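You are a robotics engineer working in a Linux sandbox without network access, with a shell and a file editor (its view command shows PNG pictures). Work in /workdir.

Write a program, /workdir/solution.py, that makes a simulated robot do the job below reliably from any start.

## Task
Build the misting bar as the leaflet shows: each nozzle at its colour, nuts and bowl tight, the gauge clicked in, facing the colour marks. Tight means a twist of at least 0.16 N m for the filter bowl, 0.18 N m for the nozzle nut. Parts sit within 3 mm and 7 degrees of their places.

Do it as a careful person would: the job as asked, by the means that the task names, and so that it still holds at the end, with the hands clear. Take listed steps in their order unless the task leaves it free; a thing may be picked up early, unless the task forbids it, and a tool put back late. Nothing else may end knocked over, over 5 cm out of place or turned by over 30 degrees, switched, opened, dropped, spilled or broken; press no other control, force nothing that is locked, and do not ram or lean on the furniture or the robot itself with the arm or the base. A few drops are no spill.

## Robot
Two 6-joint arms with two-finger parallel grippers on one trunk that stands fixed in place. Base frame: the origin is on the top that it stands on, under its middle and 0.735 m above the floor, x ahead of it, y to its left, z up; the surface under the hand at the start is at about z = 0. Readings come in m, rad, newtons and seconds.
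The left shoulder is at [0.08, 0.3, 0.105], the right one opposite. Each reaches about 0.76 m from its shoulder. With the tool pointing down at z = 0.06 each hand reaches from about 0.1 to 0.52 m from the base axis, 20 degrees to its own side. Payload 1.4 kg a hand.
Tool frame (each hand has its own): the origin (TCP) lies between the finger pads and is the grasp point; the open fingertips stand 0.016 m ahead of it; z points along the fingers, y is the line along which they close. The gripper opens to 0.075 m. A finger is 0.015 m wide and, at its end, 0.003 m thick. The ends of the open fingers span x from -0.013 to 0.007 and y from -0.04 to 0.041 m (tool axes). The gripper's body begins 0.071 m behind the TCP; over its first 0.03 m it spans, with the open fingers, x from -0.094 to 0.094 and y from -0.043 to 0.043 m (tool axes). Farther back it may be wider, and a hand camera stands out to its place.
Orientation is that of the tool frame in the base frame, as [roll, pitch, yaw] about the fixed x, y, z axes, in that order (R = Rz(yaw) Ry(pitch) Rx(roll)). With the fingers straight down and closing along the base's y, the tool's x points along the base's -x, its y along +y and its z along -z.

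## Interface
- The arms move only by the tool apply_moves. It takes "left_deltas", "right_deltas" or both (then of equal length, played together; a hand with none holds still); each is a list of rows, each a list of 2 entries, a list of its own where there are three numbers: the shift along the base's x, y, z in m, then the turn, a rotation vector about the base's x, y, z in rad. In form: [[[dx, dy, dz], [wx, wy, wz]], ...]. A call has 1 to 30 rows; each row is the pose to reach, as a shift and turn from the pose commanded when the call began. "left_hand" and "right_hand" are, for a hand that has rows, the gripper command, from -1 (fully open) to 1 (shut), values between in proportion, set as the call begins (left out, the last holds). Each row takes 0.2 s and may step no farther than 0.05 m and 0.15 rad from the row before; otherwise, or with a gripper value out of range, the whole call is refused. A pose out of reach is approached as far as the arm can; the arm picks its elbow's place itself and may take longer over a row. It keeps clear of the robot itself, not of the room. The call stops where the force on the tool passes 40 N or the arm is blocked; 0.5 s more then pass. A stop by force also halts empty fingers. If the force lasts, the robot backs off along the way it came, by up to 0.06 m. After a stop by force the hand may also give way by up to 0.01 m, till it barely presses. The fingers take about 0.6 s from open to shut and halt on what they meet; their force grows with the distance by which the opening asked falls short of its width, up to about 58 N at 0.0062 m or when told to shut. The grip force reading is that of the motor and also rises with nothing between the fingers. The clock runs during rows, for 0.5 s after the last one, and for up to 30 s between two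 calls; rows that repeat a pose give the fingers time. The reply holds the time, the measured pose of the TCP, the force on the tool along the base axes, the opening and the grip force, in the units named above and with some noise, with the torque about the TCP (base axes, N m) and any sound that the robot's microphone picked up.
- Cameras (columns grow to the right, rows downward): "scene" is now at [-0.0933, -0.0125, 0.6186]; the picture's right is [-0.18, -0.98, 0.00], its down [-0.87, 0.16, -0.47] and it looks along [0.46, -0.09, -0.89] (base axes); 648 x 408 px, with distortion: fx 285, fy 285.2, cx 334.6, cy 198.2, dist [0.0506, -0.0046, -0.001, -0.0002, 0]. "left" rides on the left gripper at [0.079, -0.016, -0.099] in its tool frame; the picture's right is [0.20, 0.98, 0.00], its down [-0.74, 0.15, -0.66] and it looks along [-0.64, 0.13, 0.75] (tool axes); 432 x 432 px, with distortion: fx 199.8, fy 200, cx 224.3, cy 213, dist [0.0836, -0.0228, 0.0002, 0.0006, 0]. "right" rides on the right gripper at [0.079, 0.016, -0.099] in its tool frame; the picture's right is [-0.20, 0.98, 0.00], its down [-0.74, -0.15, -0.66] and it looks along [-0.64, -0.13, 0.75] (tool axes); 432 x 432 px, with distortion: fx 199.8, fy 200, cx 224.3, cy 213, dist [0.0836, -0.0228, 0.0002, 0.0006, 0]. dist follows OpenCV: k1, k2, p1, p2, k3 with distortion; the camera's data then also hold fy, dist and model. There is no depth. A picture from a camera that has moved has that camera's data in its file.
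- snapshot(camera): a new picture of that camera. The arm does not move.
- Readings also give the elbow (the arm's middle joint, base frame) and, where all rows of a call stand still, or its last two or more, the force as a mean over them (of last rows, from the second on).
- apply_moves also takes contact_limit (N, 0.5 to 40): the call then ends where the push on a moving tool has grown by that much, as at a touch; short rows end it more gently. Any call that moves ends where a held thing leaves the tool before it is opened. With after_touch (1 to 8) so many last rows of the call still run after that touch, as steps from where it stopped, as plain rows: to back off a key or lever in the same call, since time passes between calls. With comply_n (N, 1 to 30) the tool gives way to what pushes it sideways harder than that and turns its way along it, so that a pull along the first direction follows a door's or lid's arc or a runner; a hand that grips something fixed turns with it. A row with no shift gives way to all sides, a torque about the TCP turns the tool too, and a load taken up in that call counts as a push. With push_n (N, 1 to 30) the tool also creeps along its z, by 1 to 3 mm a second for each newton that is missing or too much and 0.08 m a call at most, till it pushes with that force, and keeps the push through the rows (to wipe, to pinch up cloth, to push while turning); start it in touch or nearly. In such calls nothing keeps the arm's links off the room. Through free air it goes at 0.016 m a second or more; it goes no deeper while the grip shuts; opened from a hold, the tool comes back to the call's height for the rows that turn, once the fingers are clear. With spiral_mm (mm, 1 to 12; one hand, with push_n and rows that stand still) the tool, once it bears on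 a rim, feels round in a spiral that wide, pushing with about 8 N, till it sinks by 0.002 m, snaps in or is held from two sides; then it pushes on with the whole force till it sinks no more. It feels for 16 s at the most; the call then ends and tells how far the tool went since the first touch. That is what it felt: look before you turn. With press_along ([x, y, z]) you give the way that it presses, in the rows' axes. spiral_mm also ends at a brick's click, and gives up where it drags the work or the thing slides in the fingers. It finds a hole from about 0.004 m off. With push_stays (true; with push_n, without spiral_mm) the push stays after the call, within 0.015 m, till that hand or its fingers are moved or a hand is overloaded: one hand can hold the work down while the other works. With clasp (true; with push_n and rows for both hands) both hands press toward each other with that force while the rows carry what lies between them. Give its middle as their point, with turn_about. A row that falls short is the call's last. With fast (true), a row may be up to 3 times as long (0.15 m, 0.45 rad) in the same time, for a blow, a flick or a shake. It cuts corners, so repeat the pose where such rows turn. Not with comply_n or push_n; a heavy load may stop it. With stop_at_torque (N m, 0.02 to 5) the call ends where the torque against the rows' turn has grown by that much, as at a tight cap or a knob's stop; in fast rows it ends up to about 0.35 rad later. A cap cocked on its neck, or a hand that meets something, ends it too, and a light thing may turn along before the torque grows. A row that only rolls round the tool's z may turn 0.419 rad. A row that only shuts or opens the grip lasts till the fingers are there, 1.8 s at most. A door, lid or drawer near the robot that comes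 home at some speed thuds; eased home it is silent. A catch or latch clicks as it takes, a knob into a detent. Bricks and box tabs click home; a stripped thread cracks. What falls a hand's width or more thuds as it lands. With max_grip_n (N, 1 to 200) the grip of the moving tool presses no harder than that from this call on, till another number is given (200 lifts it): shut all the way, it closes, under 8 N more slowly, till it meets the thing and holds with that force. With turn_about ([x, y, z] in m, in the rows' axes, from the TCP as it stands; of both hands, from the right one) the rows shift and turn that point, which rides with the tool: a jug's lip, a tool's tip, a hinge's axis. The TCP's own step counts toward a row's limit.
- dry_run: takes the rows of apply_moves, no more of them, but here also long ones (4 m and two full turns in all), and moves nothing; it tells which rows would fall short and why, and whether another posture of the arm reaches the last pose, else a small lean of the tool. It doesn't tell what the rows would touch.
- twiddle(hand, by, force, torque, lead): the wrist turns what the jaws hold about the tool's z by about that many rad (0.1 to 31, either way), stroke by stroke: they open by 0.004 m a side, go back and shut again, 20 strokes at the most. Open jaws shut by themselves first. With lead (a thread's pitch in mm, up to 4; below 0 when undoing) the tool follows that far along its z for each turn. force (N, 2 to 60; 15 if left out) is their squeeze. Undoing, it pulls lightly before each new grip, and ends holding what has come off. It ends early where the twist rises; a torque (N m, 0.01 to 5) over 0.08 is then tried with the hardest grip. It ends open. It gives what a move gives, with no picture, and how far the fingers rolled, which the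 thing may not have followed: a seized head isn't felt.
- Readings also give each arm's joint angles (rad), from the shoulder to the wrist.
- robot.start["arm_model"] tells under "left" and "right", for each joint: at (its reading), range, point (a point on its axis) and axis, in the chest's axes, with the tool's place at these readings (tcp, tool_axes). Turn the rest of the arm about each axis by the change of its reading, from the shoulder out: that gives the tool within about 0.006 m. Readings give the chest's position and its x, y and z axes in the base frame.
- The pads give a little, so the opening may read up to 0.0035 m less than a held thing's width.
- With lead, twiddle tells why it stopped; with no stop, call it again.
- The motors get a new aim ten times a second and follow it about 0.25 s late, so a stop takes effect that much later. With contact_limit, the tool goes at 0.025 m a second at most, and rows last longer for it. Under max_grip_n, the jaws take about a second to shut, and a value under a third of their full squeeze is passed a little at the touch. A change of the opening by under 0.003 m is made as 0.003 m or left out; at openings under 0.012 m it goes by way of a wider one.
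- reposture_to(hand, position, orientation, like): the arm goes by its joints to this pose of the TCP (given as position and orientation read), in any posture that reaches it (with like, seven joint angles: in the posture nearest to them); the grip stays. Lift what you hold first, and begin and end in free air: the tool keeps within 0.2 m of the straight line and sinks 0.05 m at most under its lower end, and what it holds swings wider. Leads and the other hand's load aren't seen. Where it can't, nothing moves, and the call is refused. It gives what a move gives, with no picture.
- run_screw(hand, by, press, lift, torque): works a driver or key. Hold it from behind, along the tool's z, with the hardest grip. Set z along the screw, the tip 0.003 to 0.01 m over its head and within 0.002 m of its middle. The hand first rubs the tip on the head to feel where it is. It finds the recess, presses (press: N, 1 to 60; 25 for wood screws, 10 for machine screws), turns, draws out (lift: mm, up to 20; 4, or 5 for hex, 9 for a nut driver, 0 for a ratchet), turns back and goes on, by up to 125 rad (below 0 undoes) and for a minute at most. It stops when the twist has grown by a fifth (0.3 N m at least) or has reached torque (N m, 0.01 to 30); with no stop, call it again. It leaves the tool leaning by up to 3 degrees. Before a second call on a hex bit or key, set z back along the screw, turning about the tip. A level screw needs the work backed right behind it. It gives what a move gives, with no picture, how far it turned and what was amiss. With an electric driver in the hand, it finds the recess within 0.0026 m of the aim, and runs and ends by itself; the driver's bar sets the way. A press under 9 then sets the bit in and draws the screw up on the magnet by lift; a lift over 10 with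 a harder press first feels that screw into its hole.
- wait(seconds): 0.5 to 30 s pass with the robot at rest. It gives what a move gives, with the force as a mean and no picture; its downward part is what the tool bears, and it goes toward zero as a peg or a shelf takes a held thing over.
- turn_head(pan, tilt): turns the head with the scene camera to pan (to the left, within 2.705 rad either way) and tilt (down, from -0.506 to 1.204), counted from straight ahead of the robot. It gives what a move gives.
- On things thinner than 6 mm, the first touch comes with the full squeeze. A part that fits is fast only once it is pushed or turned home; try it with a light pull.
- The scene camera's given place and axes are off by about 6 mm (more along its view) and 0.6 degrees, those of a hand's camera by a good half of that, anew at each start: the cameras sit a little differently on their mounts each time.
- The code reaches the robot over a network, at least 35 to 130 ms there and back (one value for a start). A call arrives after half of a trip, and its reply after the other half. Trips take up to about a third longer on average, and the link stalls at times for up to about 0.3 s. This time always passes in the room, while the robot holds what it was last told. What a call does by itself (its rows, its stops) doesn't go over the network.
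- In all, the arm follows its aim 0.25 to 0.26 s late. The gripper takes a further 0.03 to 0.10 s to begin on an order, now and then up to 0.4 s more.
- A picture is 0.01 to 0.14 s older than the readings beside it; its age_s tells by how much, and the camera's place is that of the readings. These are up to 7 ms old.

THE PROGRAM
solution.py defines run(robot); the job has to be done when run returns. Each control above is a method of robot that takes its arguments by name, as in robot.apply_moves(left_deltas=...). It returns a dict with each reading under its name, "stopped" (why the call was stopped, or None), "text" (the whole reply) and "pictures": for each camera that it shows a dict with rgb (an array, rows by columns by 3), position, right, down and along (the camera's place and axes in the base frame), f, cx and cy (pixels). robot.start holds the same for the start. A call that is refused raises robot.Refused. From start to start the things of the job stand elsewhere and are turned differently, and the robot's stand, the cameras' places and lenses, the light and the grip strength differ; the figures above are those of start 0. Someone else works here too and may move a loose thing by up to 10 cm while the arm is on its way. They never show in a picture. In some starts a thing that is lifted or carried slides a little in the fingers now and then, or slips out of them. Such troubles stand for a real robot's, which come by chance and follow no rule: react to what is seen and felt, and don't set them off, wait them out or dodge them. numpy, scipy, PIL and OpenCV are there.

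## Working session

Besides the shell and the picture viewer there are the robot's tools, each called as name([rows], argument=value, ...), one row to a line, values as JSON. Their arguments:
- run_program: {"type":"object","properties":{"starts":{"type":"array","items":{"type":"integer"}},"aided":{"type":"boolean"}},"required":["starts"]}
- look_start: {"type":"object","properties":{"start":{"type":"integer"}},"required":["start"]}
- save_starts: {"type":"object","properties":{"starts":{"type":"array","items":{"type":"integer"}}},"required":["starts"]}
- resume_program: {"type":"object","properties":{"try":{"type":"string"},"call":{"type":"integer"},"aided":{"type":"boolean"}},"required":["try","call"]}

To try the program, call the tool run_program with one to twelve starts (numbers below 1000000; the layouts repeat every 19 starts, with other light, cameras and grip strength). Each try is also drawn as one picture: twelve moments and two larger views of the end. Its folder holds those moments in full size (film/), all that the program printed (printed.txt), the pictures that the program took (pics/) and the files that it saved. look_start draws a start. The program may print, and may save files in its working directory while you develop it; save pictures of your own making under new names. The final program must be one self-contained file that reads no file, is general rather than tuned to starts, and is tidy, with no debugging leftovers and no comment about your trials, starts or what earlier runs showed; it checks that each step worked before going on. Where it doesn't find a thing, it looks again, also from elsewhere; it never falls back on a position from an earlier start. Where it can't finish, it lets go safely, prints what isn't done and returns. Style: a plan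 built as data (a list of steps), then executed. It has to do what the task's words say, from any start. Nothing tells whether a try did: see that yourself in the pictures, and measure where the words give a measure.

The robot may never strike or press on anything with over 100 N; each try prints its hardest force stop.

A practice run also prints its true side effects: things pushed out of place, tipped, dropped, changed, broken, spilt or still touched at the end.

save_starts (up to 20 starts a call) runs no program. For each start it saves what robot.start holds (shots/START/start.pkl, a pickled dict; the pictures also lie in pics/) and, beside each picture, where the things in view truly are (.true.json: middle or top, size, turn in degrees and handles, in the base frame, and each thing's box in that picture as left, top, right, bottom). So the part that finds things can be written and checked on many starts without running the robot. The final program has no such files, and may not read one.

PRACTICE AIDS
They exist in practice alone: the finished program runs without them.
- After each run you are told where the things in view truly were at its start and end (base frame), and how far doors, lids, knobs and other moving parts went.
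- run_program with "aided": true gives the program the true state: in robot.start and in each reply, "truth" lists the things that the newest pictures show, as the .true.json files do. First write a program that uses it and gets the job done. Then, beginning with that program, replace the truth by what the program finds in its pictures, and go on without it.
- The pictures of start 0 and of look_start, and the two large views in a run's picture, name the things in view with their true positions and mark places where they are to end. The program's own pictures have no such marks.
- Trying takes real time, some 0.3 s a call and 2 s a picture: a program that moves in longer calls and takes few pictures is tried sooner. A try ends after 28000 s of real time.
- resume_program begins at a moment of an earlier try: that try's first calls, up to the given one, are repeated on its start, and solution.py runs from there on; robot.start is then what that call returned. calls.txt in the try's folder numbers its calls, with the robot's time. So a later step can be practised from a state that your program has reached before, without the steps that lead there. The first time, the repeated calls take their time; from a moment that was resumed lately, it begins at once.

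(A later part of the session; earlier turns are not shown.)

```bash
cd /workdir && cat src/m8_bench.py src/m3_models.py
```

```text
from m7_plan import *  # dev
from devtrace import *  # dev

# ---------------------------------------------------------------- what the cameras tell of the bench

KIT = {SCREEN: 1, BOWL: 1, STRAINER: 4, NUT: 4, GAUGE: 1, **{kind: 1 for kind in NOZZLES.values()}}


def wood_gains(rgb):
    """Channel gains that give the board's wood its usual colour, or None if too little of it shows."""
    pixels = rgb[::4, ::4].reshape(-1, 3) + 1.0
    red, blue = np.log(pixels[:, 0] / pixels[:, 1]), np.log(pixels[:, 1] / pixels[:, 2])
    wood = (red > 0.13) & (red < 0.36) & (blue > 0.2) & (blue < 0.6) & (pixels[:, 1] > 60)
    return COLOURS[MATERIAL["wood"]] / np.median(pixels[wood], 0) if wood.sum() > 300 else None


def find_bar(view):
    """The bar and the colours of its marks from the filter's end on, found by the row of marks; or None."""
    size = np.array(view.image.shape[1::-1])
    patch = Patch(view, [], size / 2, size / 2 - 2, 1.0)
    spots = []
    for colour in MARKS:
        count, _, stats, centres = cv2.connectedComponentsWithStats(np.uint8(patch.density(colour) > 8))
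        spots += [(colour, view.at_height(patch.uv[0, 0] + centres[i], 19.4 * MM))
                  for i in range(1, count) if stats[i, cv2.CC_STAT_AREA] > 12]
    best, best_quality = None, 0.3
    for (_, first), (_, last) in itertools.permutations(spots, 2):
        if abs(norm(first - last) + PORT_Y[-1] * MM) > 0.015:
            continue
        places = np.linspace(first, last, 4)
        row = [min(spots, key=lambda s: norm(s[1] - place)) for place in places]
        marks = tuple(colour for colour, _ in row)
        if len(set(marks)) == 4 and norm(np.array([p for _, p in row]) - places, axis=1).max() < 0.012:
            R = about(Z, np.arctan2(-(first - last)[0], (first - last)[1]))
            bar = Body(bar_model(marks), Pose(places.mean(0) - R @ np.array([-35.4, np.mean(PORT_Y), 19.4]) * MM, R))
            fit = fit_body(bar, [view], [Body(board_model(), bar.pose)], stiffness([0.01, 0.01, 1e-5, 1e-4, 1e-4, 0.1]))
            if fit.quality > best_quality:
                best, best_quality = (bar, marks), fit.quality
    return best


def prior_about(point, origin, sigmas, R):
    """Information matrix for a pose at origin whose standard deviations hold at another point, along the axes R."""
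    lever = np.eye(6)
    lever[:3, 3:] = np.cross(np.eye(3), point - origin).T
    return lever.T @ stiffness(sigmas, R) @ lever


class Bench:
    """The fixed things, the loose parts, and the looking that keeps them up to date."""

    def __init__(self, robot, arms):
        self.robot, self.arms = robot, arms
        self.gains = {camera: [] for camera in ("scene", *SIDE)}
        self.parts, self.fixtures, self.backdrop = [], [Body(stand_model(), Pose())], []
        self.bar = self.board = self.marks = self.landmark = self.finder = None
        self.phantoms, self.floor, self.looks = [], 0.075, 0
        self._terrain = None, None
        self.lenses = {arm: self.view(arm.hand, robot.start["pictures"][arm.hand]) for arm in arms}

    def view(self, camera, picture):
        gains = wood_gains(picture["rgb"])
        if gains is not None and len(self.gains[camera]) < 15:
            self.gains[camera].append(gains)
        return View(picture, np.median(self.gains[camera], 0) if self.gains[camera] else 1.0)

    def lay_out(self, bar, marks):
        self.bar, self.marks, self.board = bar, marks, Body(board_model(), bar.pose)
        self.fixtures[1:] = [bar, self.board, Body(surroundings_model(), bar.pose)]
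        self.backdrop = [Body(backdrop_model(), bar.pose)]
        self.move_bar(bar.pose)

    def move_bar(self, pose):
        """Sets the bar's pose, and with it the poses of the parts on it."""
        self.bar.pose = pose
        fitted = [part for part in self.parts if part.seat]
        for part in fitted:
            part.pose = pose @ part.seat
        pieces = self.board.model.pieces + self.bar.model.pieces_at(self.board.pose.inv @ pose)
        self.landmark = Body(Model(pieces), self.board.pose)
        self.finder = Finder(Terrain([self.board, self.bar] + fitted), self.board)

    def world(self, but=None):
        return self.fixtures + self.backdrop + [part for part in self.parts if part is not but]

    def terrain(self, but=None):
        bodies = [body for body in self.world(but) if body not in self.backdrop]
        key = [self.floor] + [(body, body.pose) for body in bodies]
        if key != self._terrain[0]:
            corner = self.board.pose(np.array([TABLE_X[1], TABLE_Y[1], 0]) * MM)
            self._terrain = key, Terrain(bodies, [(corner, normal) for normal in self.board.pose.R.T[:2]], self.floor)
        return self._terrain[1]

    def overview(self):
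        """A picture from the head."""
        view = self.view("scene", self.robot.snapshot(camera="scene")["pictures"]["scene"])
        view.robot = [Body(limb_model(arm.hand, arm.q, True), Pose()) for arm in self.arms]
        return view

    def look(self, arm):
        """A picture from a hand, with the camera's pose as the calibration has it."""
        view = self.view(arm.hand, self.robot.snapshot(camera=arm.hand)["pictures"][arm.hand])
        q = inverse(arm.hand, view.pose @ arm.rig.mount.inv)
        if abs(q - arm.q).max() < 0.02:
            arm.q = q
        self.looks += 1
        view.arm, view.links, view.number = arm, arm.links, self.looks
        view.robot = [Body(hand_model(arm.width), Pose())] + [
            Body(limb_model(each.hand, each.q, each is not arm), Pose()) for each in self.arms]
        self.seat(view)
        keep(view)  # dev
        return view

    @staticmethod
    def seat(view):
        view.pose, view.robot[0].pose = view.arm.rig.camera(view.links), view.arm.rig.tool(view.links)

    def sight_fingers(self, view):
        arm, fingers = view.arm, view.robot[0]
        anchor = fingers.pose
        if not arm.finger_sightings:
            shift, middle = view.best_shift(fingers, [self.landmark], 10)
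            fingers.pose = anchor.shifted((view.ray(middle + shift) - view.ray(middle)) * 0.125)
        fit = fit_body(fingers, [view], [self.landmark], stiffness([0.003] * 3 + [0.002] * 3), anchor=anchor)
        if fit.quality > 0.5:
            R = view.pose.R
            arm.finger_sightings[view.number] = view.pose.inv(fingers.pose.p), R.T @ fit.information[:3, :3] @ R

    def calibrate(self, arm, views, search=0, sigmas=(0.008,) * 3 + (0.05,) * 3):
        """Fits the arm's calibration to what its views show of the bar, the board and its own open fingers."""
        others = [b for b in self.world() if b not in (self.bar, self.board)]
        for view in views:
            self.seat(view)
            if self.floor:
                self.sight_fingers(view)
            fit = fit_camera(view, self.landmark, others, search, sigmas)
            arm.sightings.pop(view.number, None)
            if fit.quality > 0.4 and fit.count > 100:
                arm.sightings[view.number] = view.links, view.pose, fit.information
            shot(view, [self.landmark], f"cal {fit.quality:.2f} {fit.count}")  # dev
        if arm.sightings:
            misses = arm.rig.solve(list(arm.sightings.values()), list(arm.finger_sightings.values()))
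            log("cal", arm.hand, f"{fit.quality:.2f}", fit.count, misses[-1:].round(1), len(misses), (misses > 5).sum(), misses.round(1) if len(views) > 1 else "")  # dev
        for view in views:
            self.seat(view)

    def sight(self, body, view, hiding=()):
        """The bar or the board as this view has it, which takes out what is left of the arm's errors; or None."""
        seen = Body((self.bar if body is self.bar else self.landmark).model, body.pose)
        world = [b for b in self.world() if b not in (body, self.bar)] + list(hiding)
        prior = prior_about(view.arm.tool.p, body.pose.p, (0.002, 0.002, 0.001, 0.003, 0.003, 0.005), np.eye(3))
        fit = fit_body(seen, [view], world, prior, (6, 4, 3, 2), gap=3.0)
        point = body.pose.inv(view.arm.tool.p)  # dev
        log("   sight %.2f" % fit.quality, fit.count, mm(seen.pose(point) - body.pose(point)), (rotvec(seen.pose.R @ body.pose.R.T) / DEG).round(2))  # dev
        return seen if fit.quality > 0.45 else None

    def sharpness(self, arm, cameras, points):
        """How well each camera pose would show each point, from 0 to 1."""
        lens = self.lenses[arm]
        if not lens.robot:
            lens.robot, lens.pose = [Body(hand_model(arm.OPEN), arm.rig.mount.inv)], Pose()
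            grid = np.stack(np.meshgrid(*(np.arange(0, n, 4) for n in lens.image.shape[1::-1])), -1)
            free = lens.cast(lens.robot, lens.ray(grid.reshape(-1, 2)))[1].reshape(grid.shape[:2]) < 0
            lens.margin = cv2.distanceTransform(np.pad(np.uint8(free), 1), cv2.DIST_L2, 3)[1:-1, 1:-1]
        columns = []
        for some in np.array_split(points, len(points) // 40 + 1):
            local = cameras.inv(some)
            cell = np.clip(lens.pixel(local) / 4, 0, np.array(lens.margin.shape[::-1]) - 1).astype(int)
            far = norm(local, axis=-1)
            steep = (cameras.p[:, None, 2] - some[:, 2]) / far
            columns.append(np.float32(np.clip((lens.margin[cell[..., 1], cell[..., 0]] - 2) / 5, 0, 1)
                                      * np.clip((0.42 - far) / 0.2, 0, 1) * np.clip((steep - 0.35) / 0.35, 0, 1)))
        return np.hstack(columns)

    def sides(self, middle, views, world):
        """The views that show a point clearly, the nearest first."""
        def clear(view):
            ray = middle - view.pose.p
            return (ray @ view.pose.axis > 0.05 and norm(ray) < 0.45 and view.inside(view.pixel(middle), 15)
                    and view.cast(world + view.robot, unit(ray)[None])[0][0] > norm(ray) - 0.012)
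        return sorted(filter(clear, views), key=lambda view: norm(middle - view.pose.p))

    def missing(self):
        held = [arm.part for arm in self.arms if arm.part]
        return [kind for kind, count in KIT.items() if sum(p.kind is kind for p in self.parts + held) < count]

    def gone(self, part, view, shown):
        """Whether the view, which has to show this share of the part's place, has it empty. Forgets the part if so."""
        world = self.world() + [arm.part for arm in self.arms if arm.part is not None and arm is view.arm]
        if norm(part.middle - view.pose.p) > 0.28 or exposure(view, part, world) < shown:
            return False
        evidence = judge(part, [view], world)[1]
        log("   there %.2f" % evidence, part.kind.name) if shown < 0.8 else 0  # dev
        if evidence < -0.3:
            self.parts.remove(part)
            shot(view, [part], f"gone {evidence:.2f}", part.middle)  # dev
            compare(f"GONE {evidence:.2f}", part)  # dev
        return evidence < -0.3

    def audit(self, view):
        """Forgets the parts that the view plainly shows to be gone, and looks in it for those that are missing."""
        for part in list(self.parts):
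            self.gone(part, view, 0.8)
        if self.missing():
            self.discover([view])

    def discover(self, views, earlier=()):
        """Adds the parts of the kit that are not yet known and that these views show. Returns the doubtful finds."""
        leads = [(norm(middle - view.pose.p) + 0.2 * (self.finder.ground.under(middle) > 0.015), view, middle, kinds)
                 for view in views for middle, kinds in self.finder.blobs(self.missing(), view, self.world())]
        tried, doubtful = [], []
        for _, view, middle, kinds in sorted(leads, key=lambda lead: lead[0]):
            kinds = [kind for kind in kinds if kind in self.missing()]
            if not kinds or sum(norm(middle - place) < 0.02 for place in tried) > 1:
                continue
            sides = self.sides(middle, [*views, *earlier], self.world())
            if view not in sides or any(part.model.distance(part.pose.inv(middle)[None])[0] < 0.004 for part in self.parts):
                continue
            tried.append(middle)
            part = self.finder.identify(kinds, middle, [view] + [v for v in sides if v is not view][:2], self.world())
            if part and all(norm(part.middle - other.middle) > 0.012 for other in self.parts + self.phantoms):
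                (self.parts if part.sure >= 1 else doubtful).append(part)
                shot(view, [part], f"found {part.kind.name} {part.sure:.2f}", part.middle)  # dev
                compare(f"found {part.sure:.2f}", part)  # dev
        return sorted((part for part in doubtful if part.kind in self.missing()), key=lambda part: -part.sure)

    def spots(self, part, count):
        """Free places on the board for putting the part down, spread over the reach of both arms."""
        grid = self.board.pose(np.array(list(itertools.product(range(-160, 125, 20), range(-410, 395, 20), [9]))) * MM)
        disc = np.concatenate([r * about(Z, np.arange(20) * np.pi / 10)[:, :, 0] for r in np.linspace(0, 1, 7)])
        under = [self.terrain(part).under(grid[:, None] + disc * (part.model.girth + margin)) for margin in (0.008, 0.03)]
        reach = np.array([norm((grid - shoulder(hand))[:, :2], axis=1) for hand in SIDE])
        free = (under[0].min(1) > 0.008) & (under[1].max(1) < 0.01) & (abs(reach.min(0) - 0.28) < 0.1)
        grid, reach = grid[free], reach[:, free]
        if not len(grid):
            return grid
        chosen = [reach.max(0).argmin(), (norm(grid - part.middle, axis=1) + abs(reach.min(0) - 0.27)).argmin()]
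        while len(chosen) < count:
            chosen.append((norm(grid[:, None] - grid[chosen], axis=-1).min(1) - 0.15 * norm(grid - part.middle, axis=1)).argmax())
        return grid[chosen]

    def waystations(self, part):
        """Where the part may be put down on its way: first standing or in its holes, then lying."""
        kind, standing, lying = part.kind, [], []
        for (*mouth, bore), foot in zip(kind.sockets, self.finder.sockets(kind)):
            if all(norm((other.middle - foot)[:2]) > 0.02 for other in self.parts if other is not part):
                play = min((bore - kind.stem[1]) / 2, 2.2)
                hole = Hole(self.board, np.array(mouth) * MM, min(kind.stem[0], 11) * MM, play=play * MM)
                slack, cost = (0, 1.6) if play < 1.5 else (15 if kind.round else 10, 0.9)
                standing += [Station(Pose(foot, about(Z, yaw * DEG)), slack=slack * DEG, tilt=50 * DEG, cost=cost, hole=hole)
                             for yaw in range(0, 1 if kind.round else 360, 15)]
        for (tip, slack), (rank, spot) in itertools.product(kind.parkings, enumerate(self.spots(part, 8))):
            for yaw in range(0, 360 if tip else 1, 30) if rank < 3 or not tip else ():
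                R = about(Z, yaw * DEG) @ about(Y, tip * DEG)
                pose = self.finder.ground.settled(kind.model, Pose(spot - R @ kind.model.centre, R))
                (lying if tip else standing).append(Station(pose, slack=slack * DEG, cost=1.5 if tip else 0.8))
        return standing, lying
from m2_vision import *  # dev

# ---------------------------------------------------------------- the kit and the robot as solids (mm)

MARKS = ("red", "yellow", "green", "blue")
PORT_Y = (0, -56, -112, -168)
PORT_TOP, GAUGE_Y, GAUGE_TOP, FILTER_Y = 79, 60.1, 74.5, 128.1
NOZZLE_RACK = [(-130.3, -387 + 50 * i, 21.6, 6.7) for i in range(4)]  # x, y, z and width of each hole's mouth
STRAINER_RACK = [(-130.3, 213.3 + 50 * i, 29.7, 12.3) for i in range(4)]
GAUGE_BLOCK = [(89.3, 258, 26.2, 9.3)]
TABLE_X, TABLE_Y = (-445, 355), (-655, 525)


def bar_model(marks=MARKS):
    """The bar. Its origin is on the table under the nozzle port next to the gauge; the marks lie toward -x."""
    pieces = box((-50.6, 39.2), (-201.7, 178), (9, 19.4), "plate")
    pieces += lathe([(-201.3, -184, 29.5, 29.5, "pipe"), (-184, 158.1, 25.1, 25.1, "pipe"),
                     (158.1, 164.2, 23.8, 23.8, "orange"), (164.2, 186, 17.5, 13.3, "orange")], (0, 0, 43), Y)
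    for y, colour in zip(PORT_Y, marks):
        pieces += box((-47.3, -23.4), (y - 21, y + 21), (19.4, 19.5), colour)
        pieces += lathe([(29.2, 60.8, 30.3, 30, "pipe"), (60.8, PORT_TOP, 18.9, 18.9, "pipe"),
                         (PORT_TOP, PORT_TOP + 0.05, 12.1, 12.1, "bore")], (0, y, 0))
    pieces += lathe([(45, 59.3, 21.9, 21.9, "pipe"), (59.3, GAUGE_TOP, 17.7, 17.7, "blue"),
                     (GAUGE_TOP, GAUGE_TOP + 0.05, 8.4, 8.4, "pit")], (0, GAUGE_Y, 0))
    pieces += lathe([(21.3, 65.7, 44.1, 49, "black"), (65.7, 67, 44.7, 46.2, "seal"),
                     (67, PORT_TOP, 34.6, 34.6, "black"), (PORT_TOP, PORT_TOP + 0.05, 24.5, 24.5, "pit")],
                    (0, FILTER_Y, 0))
    for y in (88, -28, -140):
        pieces += box((-16.5, 16.5), (y - 4.4, y + 4.4), (19.4, 48), "black")
    return Model(pieces)


def board_model():
    """The work board with its racks and the gauge's block, in the frame of a bar that lies in its middle."""
    pieces = box((-185.3, 142.6), (-441.2, 417.2), (0, 9), "wood")
    for holes in (NOZZLE_RACK, STRAINER_RACK, GAUGE_BLOCK):
        (x, first, top, _), last = holes[0], holes[-1][1]
        pieces += box((x - 12, x + 12), (first - 16, last + 16), (9, top), "rack")
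        for _, y, _, bore in holes:
            pieces += lathe([(top, top + 0.05, bore, bore, "hole")], (x, y, 0))
    return Model(pieces)


def surroundings_model():
    """The leaflet on its stand and the end of the table where other things are kept, in the board's frame."""
    outline = ((160, 0), (160, 14), (250, 272), (362, 272), (362, 0))
    return Model(hull([(x, y, z) for y in (-227, 203) for x, z in outline], "unknown")
                 + box((-200, 130), (TABLE_Y[0], -480), (0, 60), "unknown"))


def backdrop_model():
    """The walls at two edges of the table and the floor beyond the other two, in the board's frame."""
    (near, far), (right, left), wide = TABLE_X, TABLE_Y, (-2000, 2000)
    return Model(box((far, 2000), wide, (-9, 900), "unknown") + box(wide, (left, 2000), (-9, 900), "unknown")
                 + box((-2000, near), wide, (-9, 1), "unknown") + box(wide, (-2000, right), (-9, 1), "unknown"))


def stand_model():
    """The robot's column and the feet of its arms."""
    pieces = lathe([(0, 30, 125, 125, "unknown"), (30, 500, 70, 70, "unknown")], (-15, 0, 0))
    for y in (-300, 300):
        pieces += box((18, 102), (y - 106, y + 106), (0, 12), "unknown")
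        pieces += lathe([(0, 150, 84, 84, "unknown")], (60, y, 0))
    return Model(pieces)


FINGER_SECTIONS = [[(x, y, 16) for x in (-4.4, 6.4) for y in (0, 2.6)],
                   [(x, y, -10.7) for x in (-31, 6.7) for y in (0.3, 7.2)],
                   [(x, y, -36) for x in (-56, 6.8) for y in (3, 17.5)],
                   [(x, y, -68) for x in (-88, 10) for y in (3, 32)]]


def hand_model(width):
    """The gripper at this opening. Only the ends of the fingers are true enough to be fitted to pictures."""
    pieces = box((-96, 6), (-62, 62), (-150, -64), "unknown")
    for side in (-1, 1):
        for near, far, material in zip(FINGER_SECTIONS, FINGER_SECTIONS[1:], ("finger", "finger", "unknown")):
            pieces += hull([(x, side * (width / MM / 2 + y), z) for x, y, z in near + far], material)
    return Model(pieces)


def limb_model(hand, q, with_hand):
    """An arm as rough rods."""
    tool, links = chain(hand, q)
    ends = links + [tool([-0.044, 0, -0.09])]
    rods = [(a, b, 105) for a, b in zip(ends, ends[1:])][:4 if with_hand else 2]
    if with_hand:
        rods += [(tool([-0.04, 0, -0.11]), tool([-0.03, 0, -0.03]), 170),
                 (tool([-0.02, 0, -0.04]), tool([-0.005, 0, 0.0]), 120),
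                 (tool([0, 0, -0.12]), tool([0.085, 0, -0.1]), 65)]
    return Model([piece for a, b, d in rods
                  for piece in lathe([(-25, norm(b - a) / MM + 25, d, d, "unknown")], a / MM, unit(b - a))])


@dataclass(eq=False)
class Kind:
    """A kind of part. Its frame stands on the middle of its foot, with z up as it goes on the bar.

    shade: the materials by which it is spotted. rests: the ways it can lie, as tips about y in degrees.
    holds: (width, level, how far the fingertips may pass that level), for fingers that close along its y.
    parkings: (tip, by how much it may lean when let go) for putting it down. squeeze: the grip force for it.
    sockets: the holes on the board that it can stand in. stem: length and width of what goes into them.
    turning: width, level of the fingertips and grip force for screwing it down."""
    name: str
    model: Model
    shade: tuple
    rests: tuple
    holds: tuple
    parkings: tuple
    squeeze: float
    sockets: tuple = ()
    stem: tuple = (0, 0)
    turning: tuple = None
    round: bool = True


def nozzle_kind(colour):
    shape = [(0, 3.7, 4.8, 4.8), (3.7, 6.7, 17.8, 17.8), (6.7, 25.2, 11.7, 11.7), (25.2, 30.8, 11.7, 7)]
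    return Kind(colour + " nozzle", Model(lathe([row + (colour,) for row in shape])), (colour,), (0, 30, 99),
                ((11.7, 18, (7, 4)),), ((99, 20),), 20, tuple(NOZZLE_RACK + STRAINER_RACK), (3.7, 4.8))


PALE, DARK = ("white", "mesh"), ("black",)
NOZZLES = {colour: nozzle_kind(colour) for colour in MARKS}
STRAINER = Kind("strainer", Model(lathe([(0, 3, 5.5, 10.3, "gauze"), (3, 16.2, 10.3, 10.3, "gauze"),
                                         (16.2, 20.9, 18, 18, "white"), (20.9, 20.95, 6.6, 6.6, "bore")])),
                PALE, (0, 39, 76, 180), ((17.8, 18.6, (5.5, 3.5, 1.8)),), ((76, 20),), 15,
                tuple(STRAINER_RACK), (16.2, 10.3))
NUT = Kind("nut", Model(lathe([(0.45, 0.5, 20, 20, "pit"), (0.5, 17.2, 29, 29, "black"),
                               (17.2, 20.3, 29, 26.6, "black"), (20.3, 20.35, 12.8, 12.8, "pit")])),
           DARK, (0, 28, 90, 180), ((28.5, 11, (7, 4)),), ((0, 25), (90, 10)), 20, turning=(28.5, 5, 25))
SCREEN = Kind("screen", Model(lathe([(0, 0.5, 22.4, 22.4, "mesh"), (0.5, 5, 22.9, 22.9, "band"),
                                     (5, 24.2, 22.4, 22.4, "mesh"), (24.2, 28.8, 22.9, 22.9, "band"),
                                     (28.8, 48, 22.4, 22.4, "mesh"), (48, 52.5, 22.9, 22.9, "band"),
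                                     (52.5, 53, 22.4, 22.4, "mesh")])),
              PALE, (0, 90), ((22.6, 42, (12, 6)),), ((0, 10), (90, 20)), 15)
BOWL = Kind("bowl", Model(lathe([(-0.05, 0, 36.8, 36.8, "pit"), (0, 16, 48.5, 48.5, "black"),
                                 (16, 57, 42.5, 42.5, "glass")])),
            DARK, (0, 93, 180), ((48.5, 9, (6,)), (42, 34, (12,))), ((0, 20), (93, 20)), 20, turning=(42, 32, 20))
GAUGE = Kind("gauge", Model(lathe([(0, 12, 7.7, 7.7, "brass"), (12, 24, 13.6, 13.6, "brass")])
                            + lathe([(-10.35, -10.3, 38, 38, "white"), (-10.3, 10.3, 42, 42, "black")], (0, 0, 44), X)),
             DARK, (0, -90, 90), ((42, 44, (10, 6)),), ((-90, 20),), 30, tuple(GAUGE_BLOCK + STRAINER_RACK), (12, 7.7),
             round=False)
```

```bash
cd /workdir && cat src/m5_find.py src/m4_rig.py
```

```text
from m4_rig import *  # dev
from devtrace import *  # dev

# ---------------------------------------------------------------- the lie of the land

class Terrain:
    """Height map of some bodies, for resting parts on them and for keeping the hands clear of them."""

    CELL, CORNER, SHAPE = 2 * MM, np.array([-0.25, -0.95]), (520, 950)
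    MARGINS = np.array([0, 2, 4, 8, 14, 24]) * MM

    def __init__(self, bodies, walls=(), floor=0.0):
        self.walls = walls
        self.height = np.full(self.SHAPE, floor, np.float32)
        for body in bodies:
            cells, tops = self._patch(body)
            self.height[cells] = np.maximum(self.height[cells], tops)
        self.core = cv2.erode(self.height, np.ones((3, 3), np.uint8))
        self._grown = None

    def _cell(self, points):
        return np.clip(np.rint((points[..., :2] - self.CORNER) / self.CELL).astype(int), 0, np.array(self.SHAPE) - 1)

    def _patch(self, body):
        points = body.pose(body.model.points)
        known = body.footprint
        if known is None or known[0].shape != points.shape or abs(known[0] - points).max() > 0.5 * MM:
            low, high = self._cell(points.min(0)), self._cell(points.max(0)) + 1
            grid = np.stack(np.meshgrid(*map(np.arange, low, high), indexing="ij"), -1)
            ground = np.c_[grid.reshape(-1, 2) * self.CELL + self.CORNER, np.zeros(grid.size // 2)]
            sky = points.mean(0) + 100 * Z
            rays = unit(ground - sky)
            depth = body.model.cast(body.pose.inv(sky), rays @ body.pose.R)[0]
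            tops = np.maximum(sky[2] + np.minimum(depth, 200) * rays[:, 2], 0).reshape(grid.shape[:2])
            body.footprint = points, tuple(map(slice, low, high)), tops
        return body.footprint[1:]

    def under(self, points):
        cell = self._cell(points)
        return self.core[cell[..., 0], cell[..., 1]]

    def settled(self, model, pose):
        """The pose raised or lowered until the model touches the ground."""
        points = pose(model.points)
        return pose.shifted(Z * (self.under(points) - points[:, 2]).max())

    def clearance(self, points):
        """How far each point is from the nearest thing, up to the widest margin; negative inside it."""
        if self._grown is None:
            sizes = 2 * np.rint(self.MARGINS / self.CELL).astype(int) + 1
            self._grown = np.stack([cv2.dilate(self.height, cv2.getStructuringElement(cv2.MORPH_ELLIPSE, (n, n)))
                                    for n in map(int, sizes)], -1)
        cell = self._cell(points)
        above = points[..., 2:].astype(np.float32) - self._grown[cell[..., 0], cell[..., 1]]
        return np.minimum(above, self.MARGINS.astype(np.float32)).max(-1)


# ---------------------------------------------------------------- finding parts by their colours and shapes

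# Log brightness, log red/green and log blue/green of each material, then their spreads.
LOOKS = {
    "wood": (4.95, 0.175, -0.27, 0.27, 0.04, 0.05), "table": (4.95, -0.14, -0.07, 0.3, 0.05, 0.04),
    "stain": (4.8, -0.05, -0.16, 0.25, 0.07, 0.07), "rack": (4.55, 0.235, -0.28, 0.4, 0.05, 0.07),
    "hole": (3.8, 0.2, -0.22, 0.45, 0.09, 0.1), "plate": (4.75, 0, 0, 0.4, 0.05, 0.05),
    "pipe": (5.05, 0, 0, 0.3, 0.04, 0.04), "bore": (4.3, 0, 0, 0.45, 0.06, 0.06),
    "black": (3.9, 0.02, 0, 0.38, 0.07, 0.07), "pit": (3.4, 0.04, -0.03, 0.5, 0.13, 0.13),
    "red": (4.5, 0.88, -0.07, 0.3, 0.22, 0.1), "yellow": (4.75, 0.18, -1.1, 0.25, 0.07, 0.27),
    "green": (4.5, -0.62, -0.48, 0.3, 0.16, 0.13), "blue": (4.65, -0.45, 0.53, 0.3, 0.13, 0.12),
    "orange": (4.75, 0.56, -0.57, 0.3, 0.1, 0.16), "seal": (4.35, 0.65, -0.18, 0.3, 0.17, 0.09),
    "white": (5.3, 0.025, -0.04, 0.24, 0.035, 0.045), "gauze": (4.5, 0.05, -0.06, 0.32, 0.05, 0.06),
    "mesh": (5.0, 0.015, -0.025, 0.33, 0.04, 0.055), "band": (5.0, 0.035, -0.075, 0.3, 0.04, 0.05),
    "glass": (4.95, -0.06, 0.02, 0.25, 0.045, 0.055), "brass": (4.25, 0.33, -0.95, 0.35, 0.1, 0.27),
}
STRAY = np.float32(1.0)


class Patch:
    """A sampled part of a picture, with the evidence that each material gives against what is known to be there."""

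    def __init__(self, view, world, centre, half, stride):
        self.view, self.stride = view, stride
        steps = [c + stride * np.arange(-int(h / stride), int(h / stride) + 1) for c, h in zip(centre, half)]
        self.uv = np.stack(np.meshgrid(*steps), -1)
        self.shape = self.uv.shape[:2]
        self.rays = view.ray(self.uv.reshape(-1, 2))
        colour = np.log(sum(view.sample(self.uv + stride * np.array(e)) for e in
                            itertools.product((-0.25, 0.25), repeat=2)) / 4 + 12)
        self.features = np.stack([colour.mean(-1), colour[..., 0] - colour[..., 1], colour[..., 2] - colour[..., 1]], -1)
        depth, _, _, material, _ = view.cast(world + view.robot, self.rays)
        self.depth, material = depth.reshape(self.shape), material.reshape(self.shape)
        blur = np.ones((2 * int(np.ceil(2.5 / stride)) + 1,) * 2, np.uint8)
        self._density = {}
        self.known = np.zeros(self.shape, np.float32)
        self.seen = view.inside(self.uv, 0)
        for m in np.unique(material):
            name, near = list(PALETTE)[m], cv2.dilate((material == m).astype(np.uint8), blur) > 0
            if name in ("unknown", "finger"):
                self.seen &= ~near
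            else:
                for look in {"table": ("table", "stain"), "rack": ("rack", "wood")}.get(name, (name,)):
                    self.known = np.maximum(self.known, near * self.density(look))

    def density(self, name):
        if name not in self._density:
            mean, spread = np.float32(LOOKS[name][:3]), np.float32(LOOKS[name][3:])
            off = (((self.features - mean) / spread) ** 2).sum(-1)
            self._density[name] = (1 + off / 8) ** -5.5 / spread.prod()
        return self._density[name]

    def evidence(self, m):
        """From -1, where the picture shows what was known already, to 1, where it shows this material instead."""
        ratio = (self.density(list(PALETTE)[m]) + STRAY) / (self.known + STRAY)
        return np.clip(np.log(ratio) / 2.5, -1, 1) * self.seen

    def paint(self, model, pose):
        """The model's material at each sample where it would show, else -1."""
        depth, piece, _ = model.cast(pose.inv(self.view.pose.p), self.rays @ pose.R)
        shows = depth.reshape(self.shape) < self.depth + 3 * MM
        return np.where(shows, model.material[piece].reshape(self.shape), -1)

    def match(self, model, pose):
        """Best summed evidence for the model near this pose, and the pose shifted there."""
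        paint = self.paint(model, pose)
        rows, columns = np.nonzero(paint >= 0)
        if len(rows) < 4:
            return -np.inf, pose
        cut = paint[rows.min():rows.max() + 1, columns.min():columns.max() + 1]
        total = sum(cv2.matchTemplate(self.evidence(m), np.float32(cut == m), cv2.TM_CCORR) for m in np.unique(cut[cut >= 0]))
        row, column = np.unravel_index(total.argmax(), total.shape)
        middle = pose(model.centre)
        uv = self.view.pixel(middle) + self.stride * np.array([column - columns.min(), row - rows.min()])
        return total.max(), pose.shifted(self.view.at_height(uv, middle[2]) - middle)

    def verdict(self, model, pose):
        """Summed evidence, the samples that show the model, and the share of its surroundings that look as expected."""
        paint = self.paint(model, pose)
        shows = (paint >= 0) & self.seen
        total = sum(self.evidence(m)[paint == m].sum() for m in np.unique(paint[shows]))
        grown = [cv2.dilate(np.uint8(paint >= 0), np.ones((n, n), np.uint8)) > 0 for n in (5, 11)]
        around = grown[1] & ~grown[0] & self.seen
        return total, shows.sum(), (self.known[around] > 3 * STRAY).mean() if around.any() else 1.0


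@dataclass(eq=False)
class Part(Body):
    """A part of the kit. seat: its pose in the bar's frame once it is fitted. perch: a pose in which it is propped."""
    kind: Kind = None
    sure: float = 0.0
    seat: Pose = None
    perch: Pose = None

    @property
    def middle(self):
        return self.pose(self.model.centre)

    @property
    def tip(self):
        return angle_between(self.pose.axis, Z)


def patch_around(view, world, middle, radius, samples=15):
    half = radius * view.focal[0] / max((middle - view.pose.p) @ view.pose.R[:, 2], 0.05)
    return Patch(view, world, view.pixel(middle), (half, half), max(half / samples, 1.0))


def exposure(view, part, world):
    """Share of the part that the view shows unhidden."""
    points = part.pose(part.model.points[::5])
    ahead = (points - view.pose.p) @ view.pose.R[:, 2] > 0.04
    depth = view.cast([b for b in world if b is not part] + view.robot, unit(points - view.pose.p))[0]
    return (ahead & view.inside(view.pixel(points), 4) & (depth > norm(points - view.pose.p, axis=1) - 6 * MM)).mean()


def judge(part, views, world):
    """Evidence for the part in square millimetres, its mean per sample, and how ordinary its surroundings look."""
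    others = [b for b in world if b is not part]
    area = total = count = 0
    ordinary = []
    for view in views:
        patch = patch_around(view, others, part.middle, 1.5 * part.model.girth)
        evidence, shown, around = patch.verdict(part.model, part.pose)
        area += evidence * (patch.stride * norm(part.middle - view.pose.p) / view.focal[0] / MM) ** 2
        total, count = total + evidence, count + shown
        ordinary.append(around)
    return area / len(views), total / max(count, 8), np.mean(ordinary)


class Finder:
    """Tells which loose part lies at a place and how, given the ground that it may rest on."""

    def __init__(self, ground, board):
        self.ground, self.board = ground, board

    def sockets(self, kind):
        """Where the foot of such a part is when it stands in one of its holes on the board."""
        return self.board.pose((np.reshape(kind.sockets, (-1, 4))[:, :3] - kind.stem[0] * Z) * MM)

    def rest_of(self, part):
        """The nearest pose in which the part could be at rest, and how firmly to believe in it."""
        pose = part.pose
        if part.perch:
            return part.perch, (0.002, 0.002, 0.002, 0.06, 0.06, 0.5)
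        upright = pose.turned(turn_onto(pose.axis, Z), part.middle)
        for place, (*_, bore) in zip(self.sockets(part.kind), part.kind.sockets):
            loose = bore - part.kind.stem[1] > 3
            if part.tip < (24 if loose else 12) * DEG and min(norm((place - p)[:2]) for p in (upright.p, pose.p)) < 6 * MM:
                lean = 0.06 if part.kind.round or not loose else 0.2
                return Pose(place, upright.R), (0.002, 0.002, 0.001, lean, lean, 0.5)
        if part.tip < 5 * DEG:
            return self.ground.settled(part.model, upright), (0.004, 0.004, 0.001, 0.03, 0.03, 0.5)
        lying = min((about(Y, tip * DEG)[2] for tip in part.kind.rests), key=lambda up: abs(up[2] - pose.axis[2])
                    - (not part.kind.round) * up @ pose.R[2])
        if part.kind.round:
            lying = np.r_[unit(pose.R[2, :2]) * abs(lying[0]), lying[2]]
        if angle_between(lying, pose.R[2]) < 12 * DEG:
            pose = pose.turned(turn_onto(pose.R @ lying, Z), part.middle)
            return self.ground.settled(part.model, pose), (0.004, 0.004, 0.0012, 0.05, 0.05, 0.3)
        return self.ground.settled(part.model, pose), (0.004, 0.004, 0.0015, 0.12, 0.12, 0.3)

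    def refine(self, part, views, world, reaches=((6, 4), (3, 2), (2,))):
        for reach in reaches:
            anchor, sigmas = self.rest_of(part)
            fit = fit_body(part, views, world, stiffness(sigmas), reach, anchor)
        return fit

    def guesses(self, kind, patch, middle):
        """For each way of resting, the best matching poses of this kind around a point seen in the patch."""
        view, centre = patch.view, kind.model.centre

        def match(R, socket):
            if socket is not None:
                return patch.match(kind.model, Pose(socket, R))
            place = middle
            for _ in range(2):
                pose = self.ground.settled(kind.model, Pose(place - R @ centre, R))
                place = view.at_height(view.pixel(middle), pose(centre)[2])
            return patch.match(kind.model, pose.shifted(place - pose(centre)))

        rests = [(about(Y, tip * DEG), None) for tip in kind.rests] + [(about(X, 68 * DEG), None)] * (not kind.round)
        for socket in self.sockets(kind):
            if norm(view.at_height(view.pixel(middle), socket[2] + centre[2]) - socket - centre) < 0.02:
                rests.append((np.eye(3), socket))
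        for rest, socket in rests:
            if kind.round and abs(rest[2, 2]) > 0.99:
                yield match(rest, socket)
                continue
            step = 30 * DEG
            best = max((match(about(Z, yaw) @ rest, socket) for yaw in np.arange(12) * step), key=lambda m: m[0])
            for step in (step / 2, step / 4):
                best = max([best] + [match(about(Z, yaw) @ best[1].R, socket) for yaw in (-step, step)], key=lambda m: m[0])
            yield best

    def follow_up(self, part, view, world, reach=0.012):
        """Finds a known part again near where it was. Returns how sure that is."""
        score, pose = patch_around(view, world, part.middle, part.model.girth + reach, 40).match(part.model, part.pose)
        if score > 3 and not part.perch:
            part.pose = pose
        self.appraise(part, [view], world)
        return part.sure

    def appraise(self, part, views, world):
        """Fits the part to the views that show it. Returns its worth, and sets how sure it is."""
        usable = [view for view in views if exposure(view, part, world) > 0.65]
        part.sure = 0.0
        if not usable:
            return 0.0
        fit = self.refine(part, usable, world)
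        area, mean, ordinary = judge(part, usable, world)
        part.sure = min(fit.quality / (0.42 if len(usable) > 1 else 0.52), mean / 0.35, ordinary / 0.55)
        log("   app", part.kind.name, mm(part.middle), round(part.tip / DEG), len(usable), np.round([area, mean, ordinary, fit.quality], 2)) if S.verbose else 0  # dev
        return max(area, 0) * fit.quality

    def identify(self, kinds, middle, views, world, reach=0.008):
        """The part of one of these kinds that best explains the views near a point, or None."""
        patch = patch_around(views[0], world, middle, 1.5 * max(k.model.girth for k in kinds) + reach, 24)
        guesses = sorted(((score, kind, pose) for kind in kinds for score, pose in self.guesses(kind, patch, middle)),
                         key=lambda g: -g[0])
        parts = [Part(kind.model, pose, kind=kind) for score, kind, pose in guesses[:6] if score > max(0.55 * guesses[0][0], 3)]
        worths = [self.appraise(part, views, world) * (part.sure > 0.7) for part in parts]
        return parts[np.argmax(worths)] if any(worths) else None

    def blobs(self, kinds, view, world):
        """Places where the view shows something new in the colours of these kinds, with the kinds that may be there."""
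        size = np.array(view.image.shape[1::-1])
        patch = Patch(view, world, size / 2, size / 2 - 2, 2.0)
        place = view.pose.p + patch.rays.reshape(*patch.shape, 3) * patch.depth[..., None]
        within = (patch.depth < 0.8) & (place[..., 0] > -0.12) & (place[..., 0] < 0.7) & (abs(place[..., 1]) < 0.8)
        groups = {}
        for kind in kinds:
            groups.setdefault(kind.shade, []).append(kind)
        found = []
        for shade, group in groups.items():
            new = np.uint8(within & (np.max([patch.evidence(MATERIAL[name]) for name in shade], 0) > 0.6))
            count, labels, stats, centres = cv2.connectedComponentsWithStats(
                cv2.morphologyEx(new, cv2.MORPH_OPEN, np.ones((2, 2), np.uint8)))
            for i in range(1, count):
                uv = patch.uv[0, 0] + patch.stride * (centres[i] - 0.5)
                depth = np.median(patch.depth[labels == i])
                area = stats[i, cv2.CC_STAT_AREA] * (patch.stride * depth / view.focal[0] / MM) ** 2
                if 50 < area < 9000:
                    found.append((area, view.pose.p + view.ray(uv) * (depth - 15 * MM), group))
        return [f[1:] for f in sorted(found, key=lambda f: -f[0])]
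from m3_models import *  # dev

# ---------------------------------------------------------------- calibration of an arm

def gravity_load(hand, q):
    """Rough torque of the arm's own weight on each joint."""
    tool, links = chain(hand, q)
    outward = unit(links[0] - shoulder(hand))
    reach = np.stack([(p * outward).sum(-1) for p in links + [links[3] + 0.06 * tool.axis]], -1)
    load = np.zeros(q.shape)
    for j in range(3):
        load[..., j + 1] = (reach[..., j + 1:] - reach[..., j:j + 1]) @ np.array([12.0, 7.1, 6.2, 5.9])[j:]
    return load


class Rig:
    """What lies between an arm's joint readings and the truth, learnt from its own pictures."""

    ZERO, BASE, MOUNT, FINGERS, FLEX = slice(0, 6), slice(6, 9), slice(9, 15), slice(15, 18), slice(18, 24)
    USUAL = np.r_[np.zeros(18), np.array([0, 0.06, 0.16, 0.26, 0, 0]) * DEG]
    SIGMA = np.r_[0.02, 0.02, 0.02, 0.05, 0.05, 0.05, [0.015] * 3, [0.0035] * 3, [0.005] * 3, [0.001] * 3,
                  np.array([1e-3, 0.03, 0.1, 0.12, 1e-3, 1e-3]) * DEG]
    BLUR = np.diag(np.r_[[0.3 * MM] * 3, [0.08 * DEG] * 3] ** 2)

    def __init__(self, hand, mount):
        self.hand, self.mount = hand, mount
        self.x = self.USUAL.copy()

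    def _flange(self, q, x):
        return forward(self.hand, q + x[self.ZERO] + x[self.FLEX] * gravity_load(self.hand, q)).shifted(x[self.BASE])

    def camera(self, q, x=None):
        x = self.x if x is None else x
        return self._flange(q, x) @ self.mount.nudged(x[self.MOUNT])

    def tool(self, q):
        return self._flange(q, self.x) @ Pose(self.x[self.FINGERS])

    def joints(self, pose):
        """The joint readings at which the tool truly has this pose."""
        x = self.x
        q = inverse(self.hand, (pose @ Pose(-x[self.FINGERS])).shifted(-x[self.BASE])) - x[self.ZERO]
        return q - x[self.FLEX] * gravity_load(self.hand, np.nan_to_num(q))

    def slopes(self, q, point):
        """How a point in the tool's frame moves with each joint."""
        places = self.tool(q + 1e-5 * np.vstack([np.zeros(6), np.eye(6)]))(point)
        return (places[1:] - places[0]).T / 1e-5

    def swung(self, q, point, height):
        """The joint angles after the shoulder alone has taken a point of the tool to this height."""
        for _ in range(3):
            q = q + SHOULDER * (height - self.tool(q)(point)[2]) / self.slopes(q, point)[2, 1]
        return q

    def solve(self, sightings, fingers):
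        """sightings: (joints, camera pose, information); fingers: (tool origin in the camera's axes, information).
        Returns by how many standard deviations each sighting is missed."""
        def root(information, blur):
            return np.linalg.cholesky(np.linalg.inv(np.linalg.inv(information + 1e2 * np.eye(len(blur))) + blur)).T

        q = np.array([s[0] for s in sightings])
        roots = [root(s[2], self.BLUR) for s in sightings] + [root(f[1], np.eye(3) * MM**2) for f in fingers]
        seen = Pose([s[1].p for s in sightings], np.array([s[1].R for s in sightings]))

        def misses(x):
            tool = self.mount.nudged(x[self.MOUNT]).inv(x[self.FINGERS])
            return [r @ d for r, d in zip(roots, [*self.camera(q, x).minus(seen), *(tool - f[0] for f in fingers)])]

        for step in range(6):
            now = misses(self.x)
            weight = np.concatenate([np.full(len(m), 1 / (1 + m @ m / 16) if step else 1.0) for m in now])
            miss = np.concatenate(now)
            J = np.stack([np.concatenate(misses(self.x + 1e-6 * e)) - miss for e in np.eye(len(self.x))], 1) / 1e-6
            information = J.T @ (J * weight[:, None]) + np.diag(self.SIGMA**-2)
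            self.x = self.x - np.linalg.solve(information, J.T @ (weight * miss) + (self.x - self.USUAL) / self.SIGMA**2)
        return np.array([norm(m) for m in misses(self.x)[:len(sightings)]])
```

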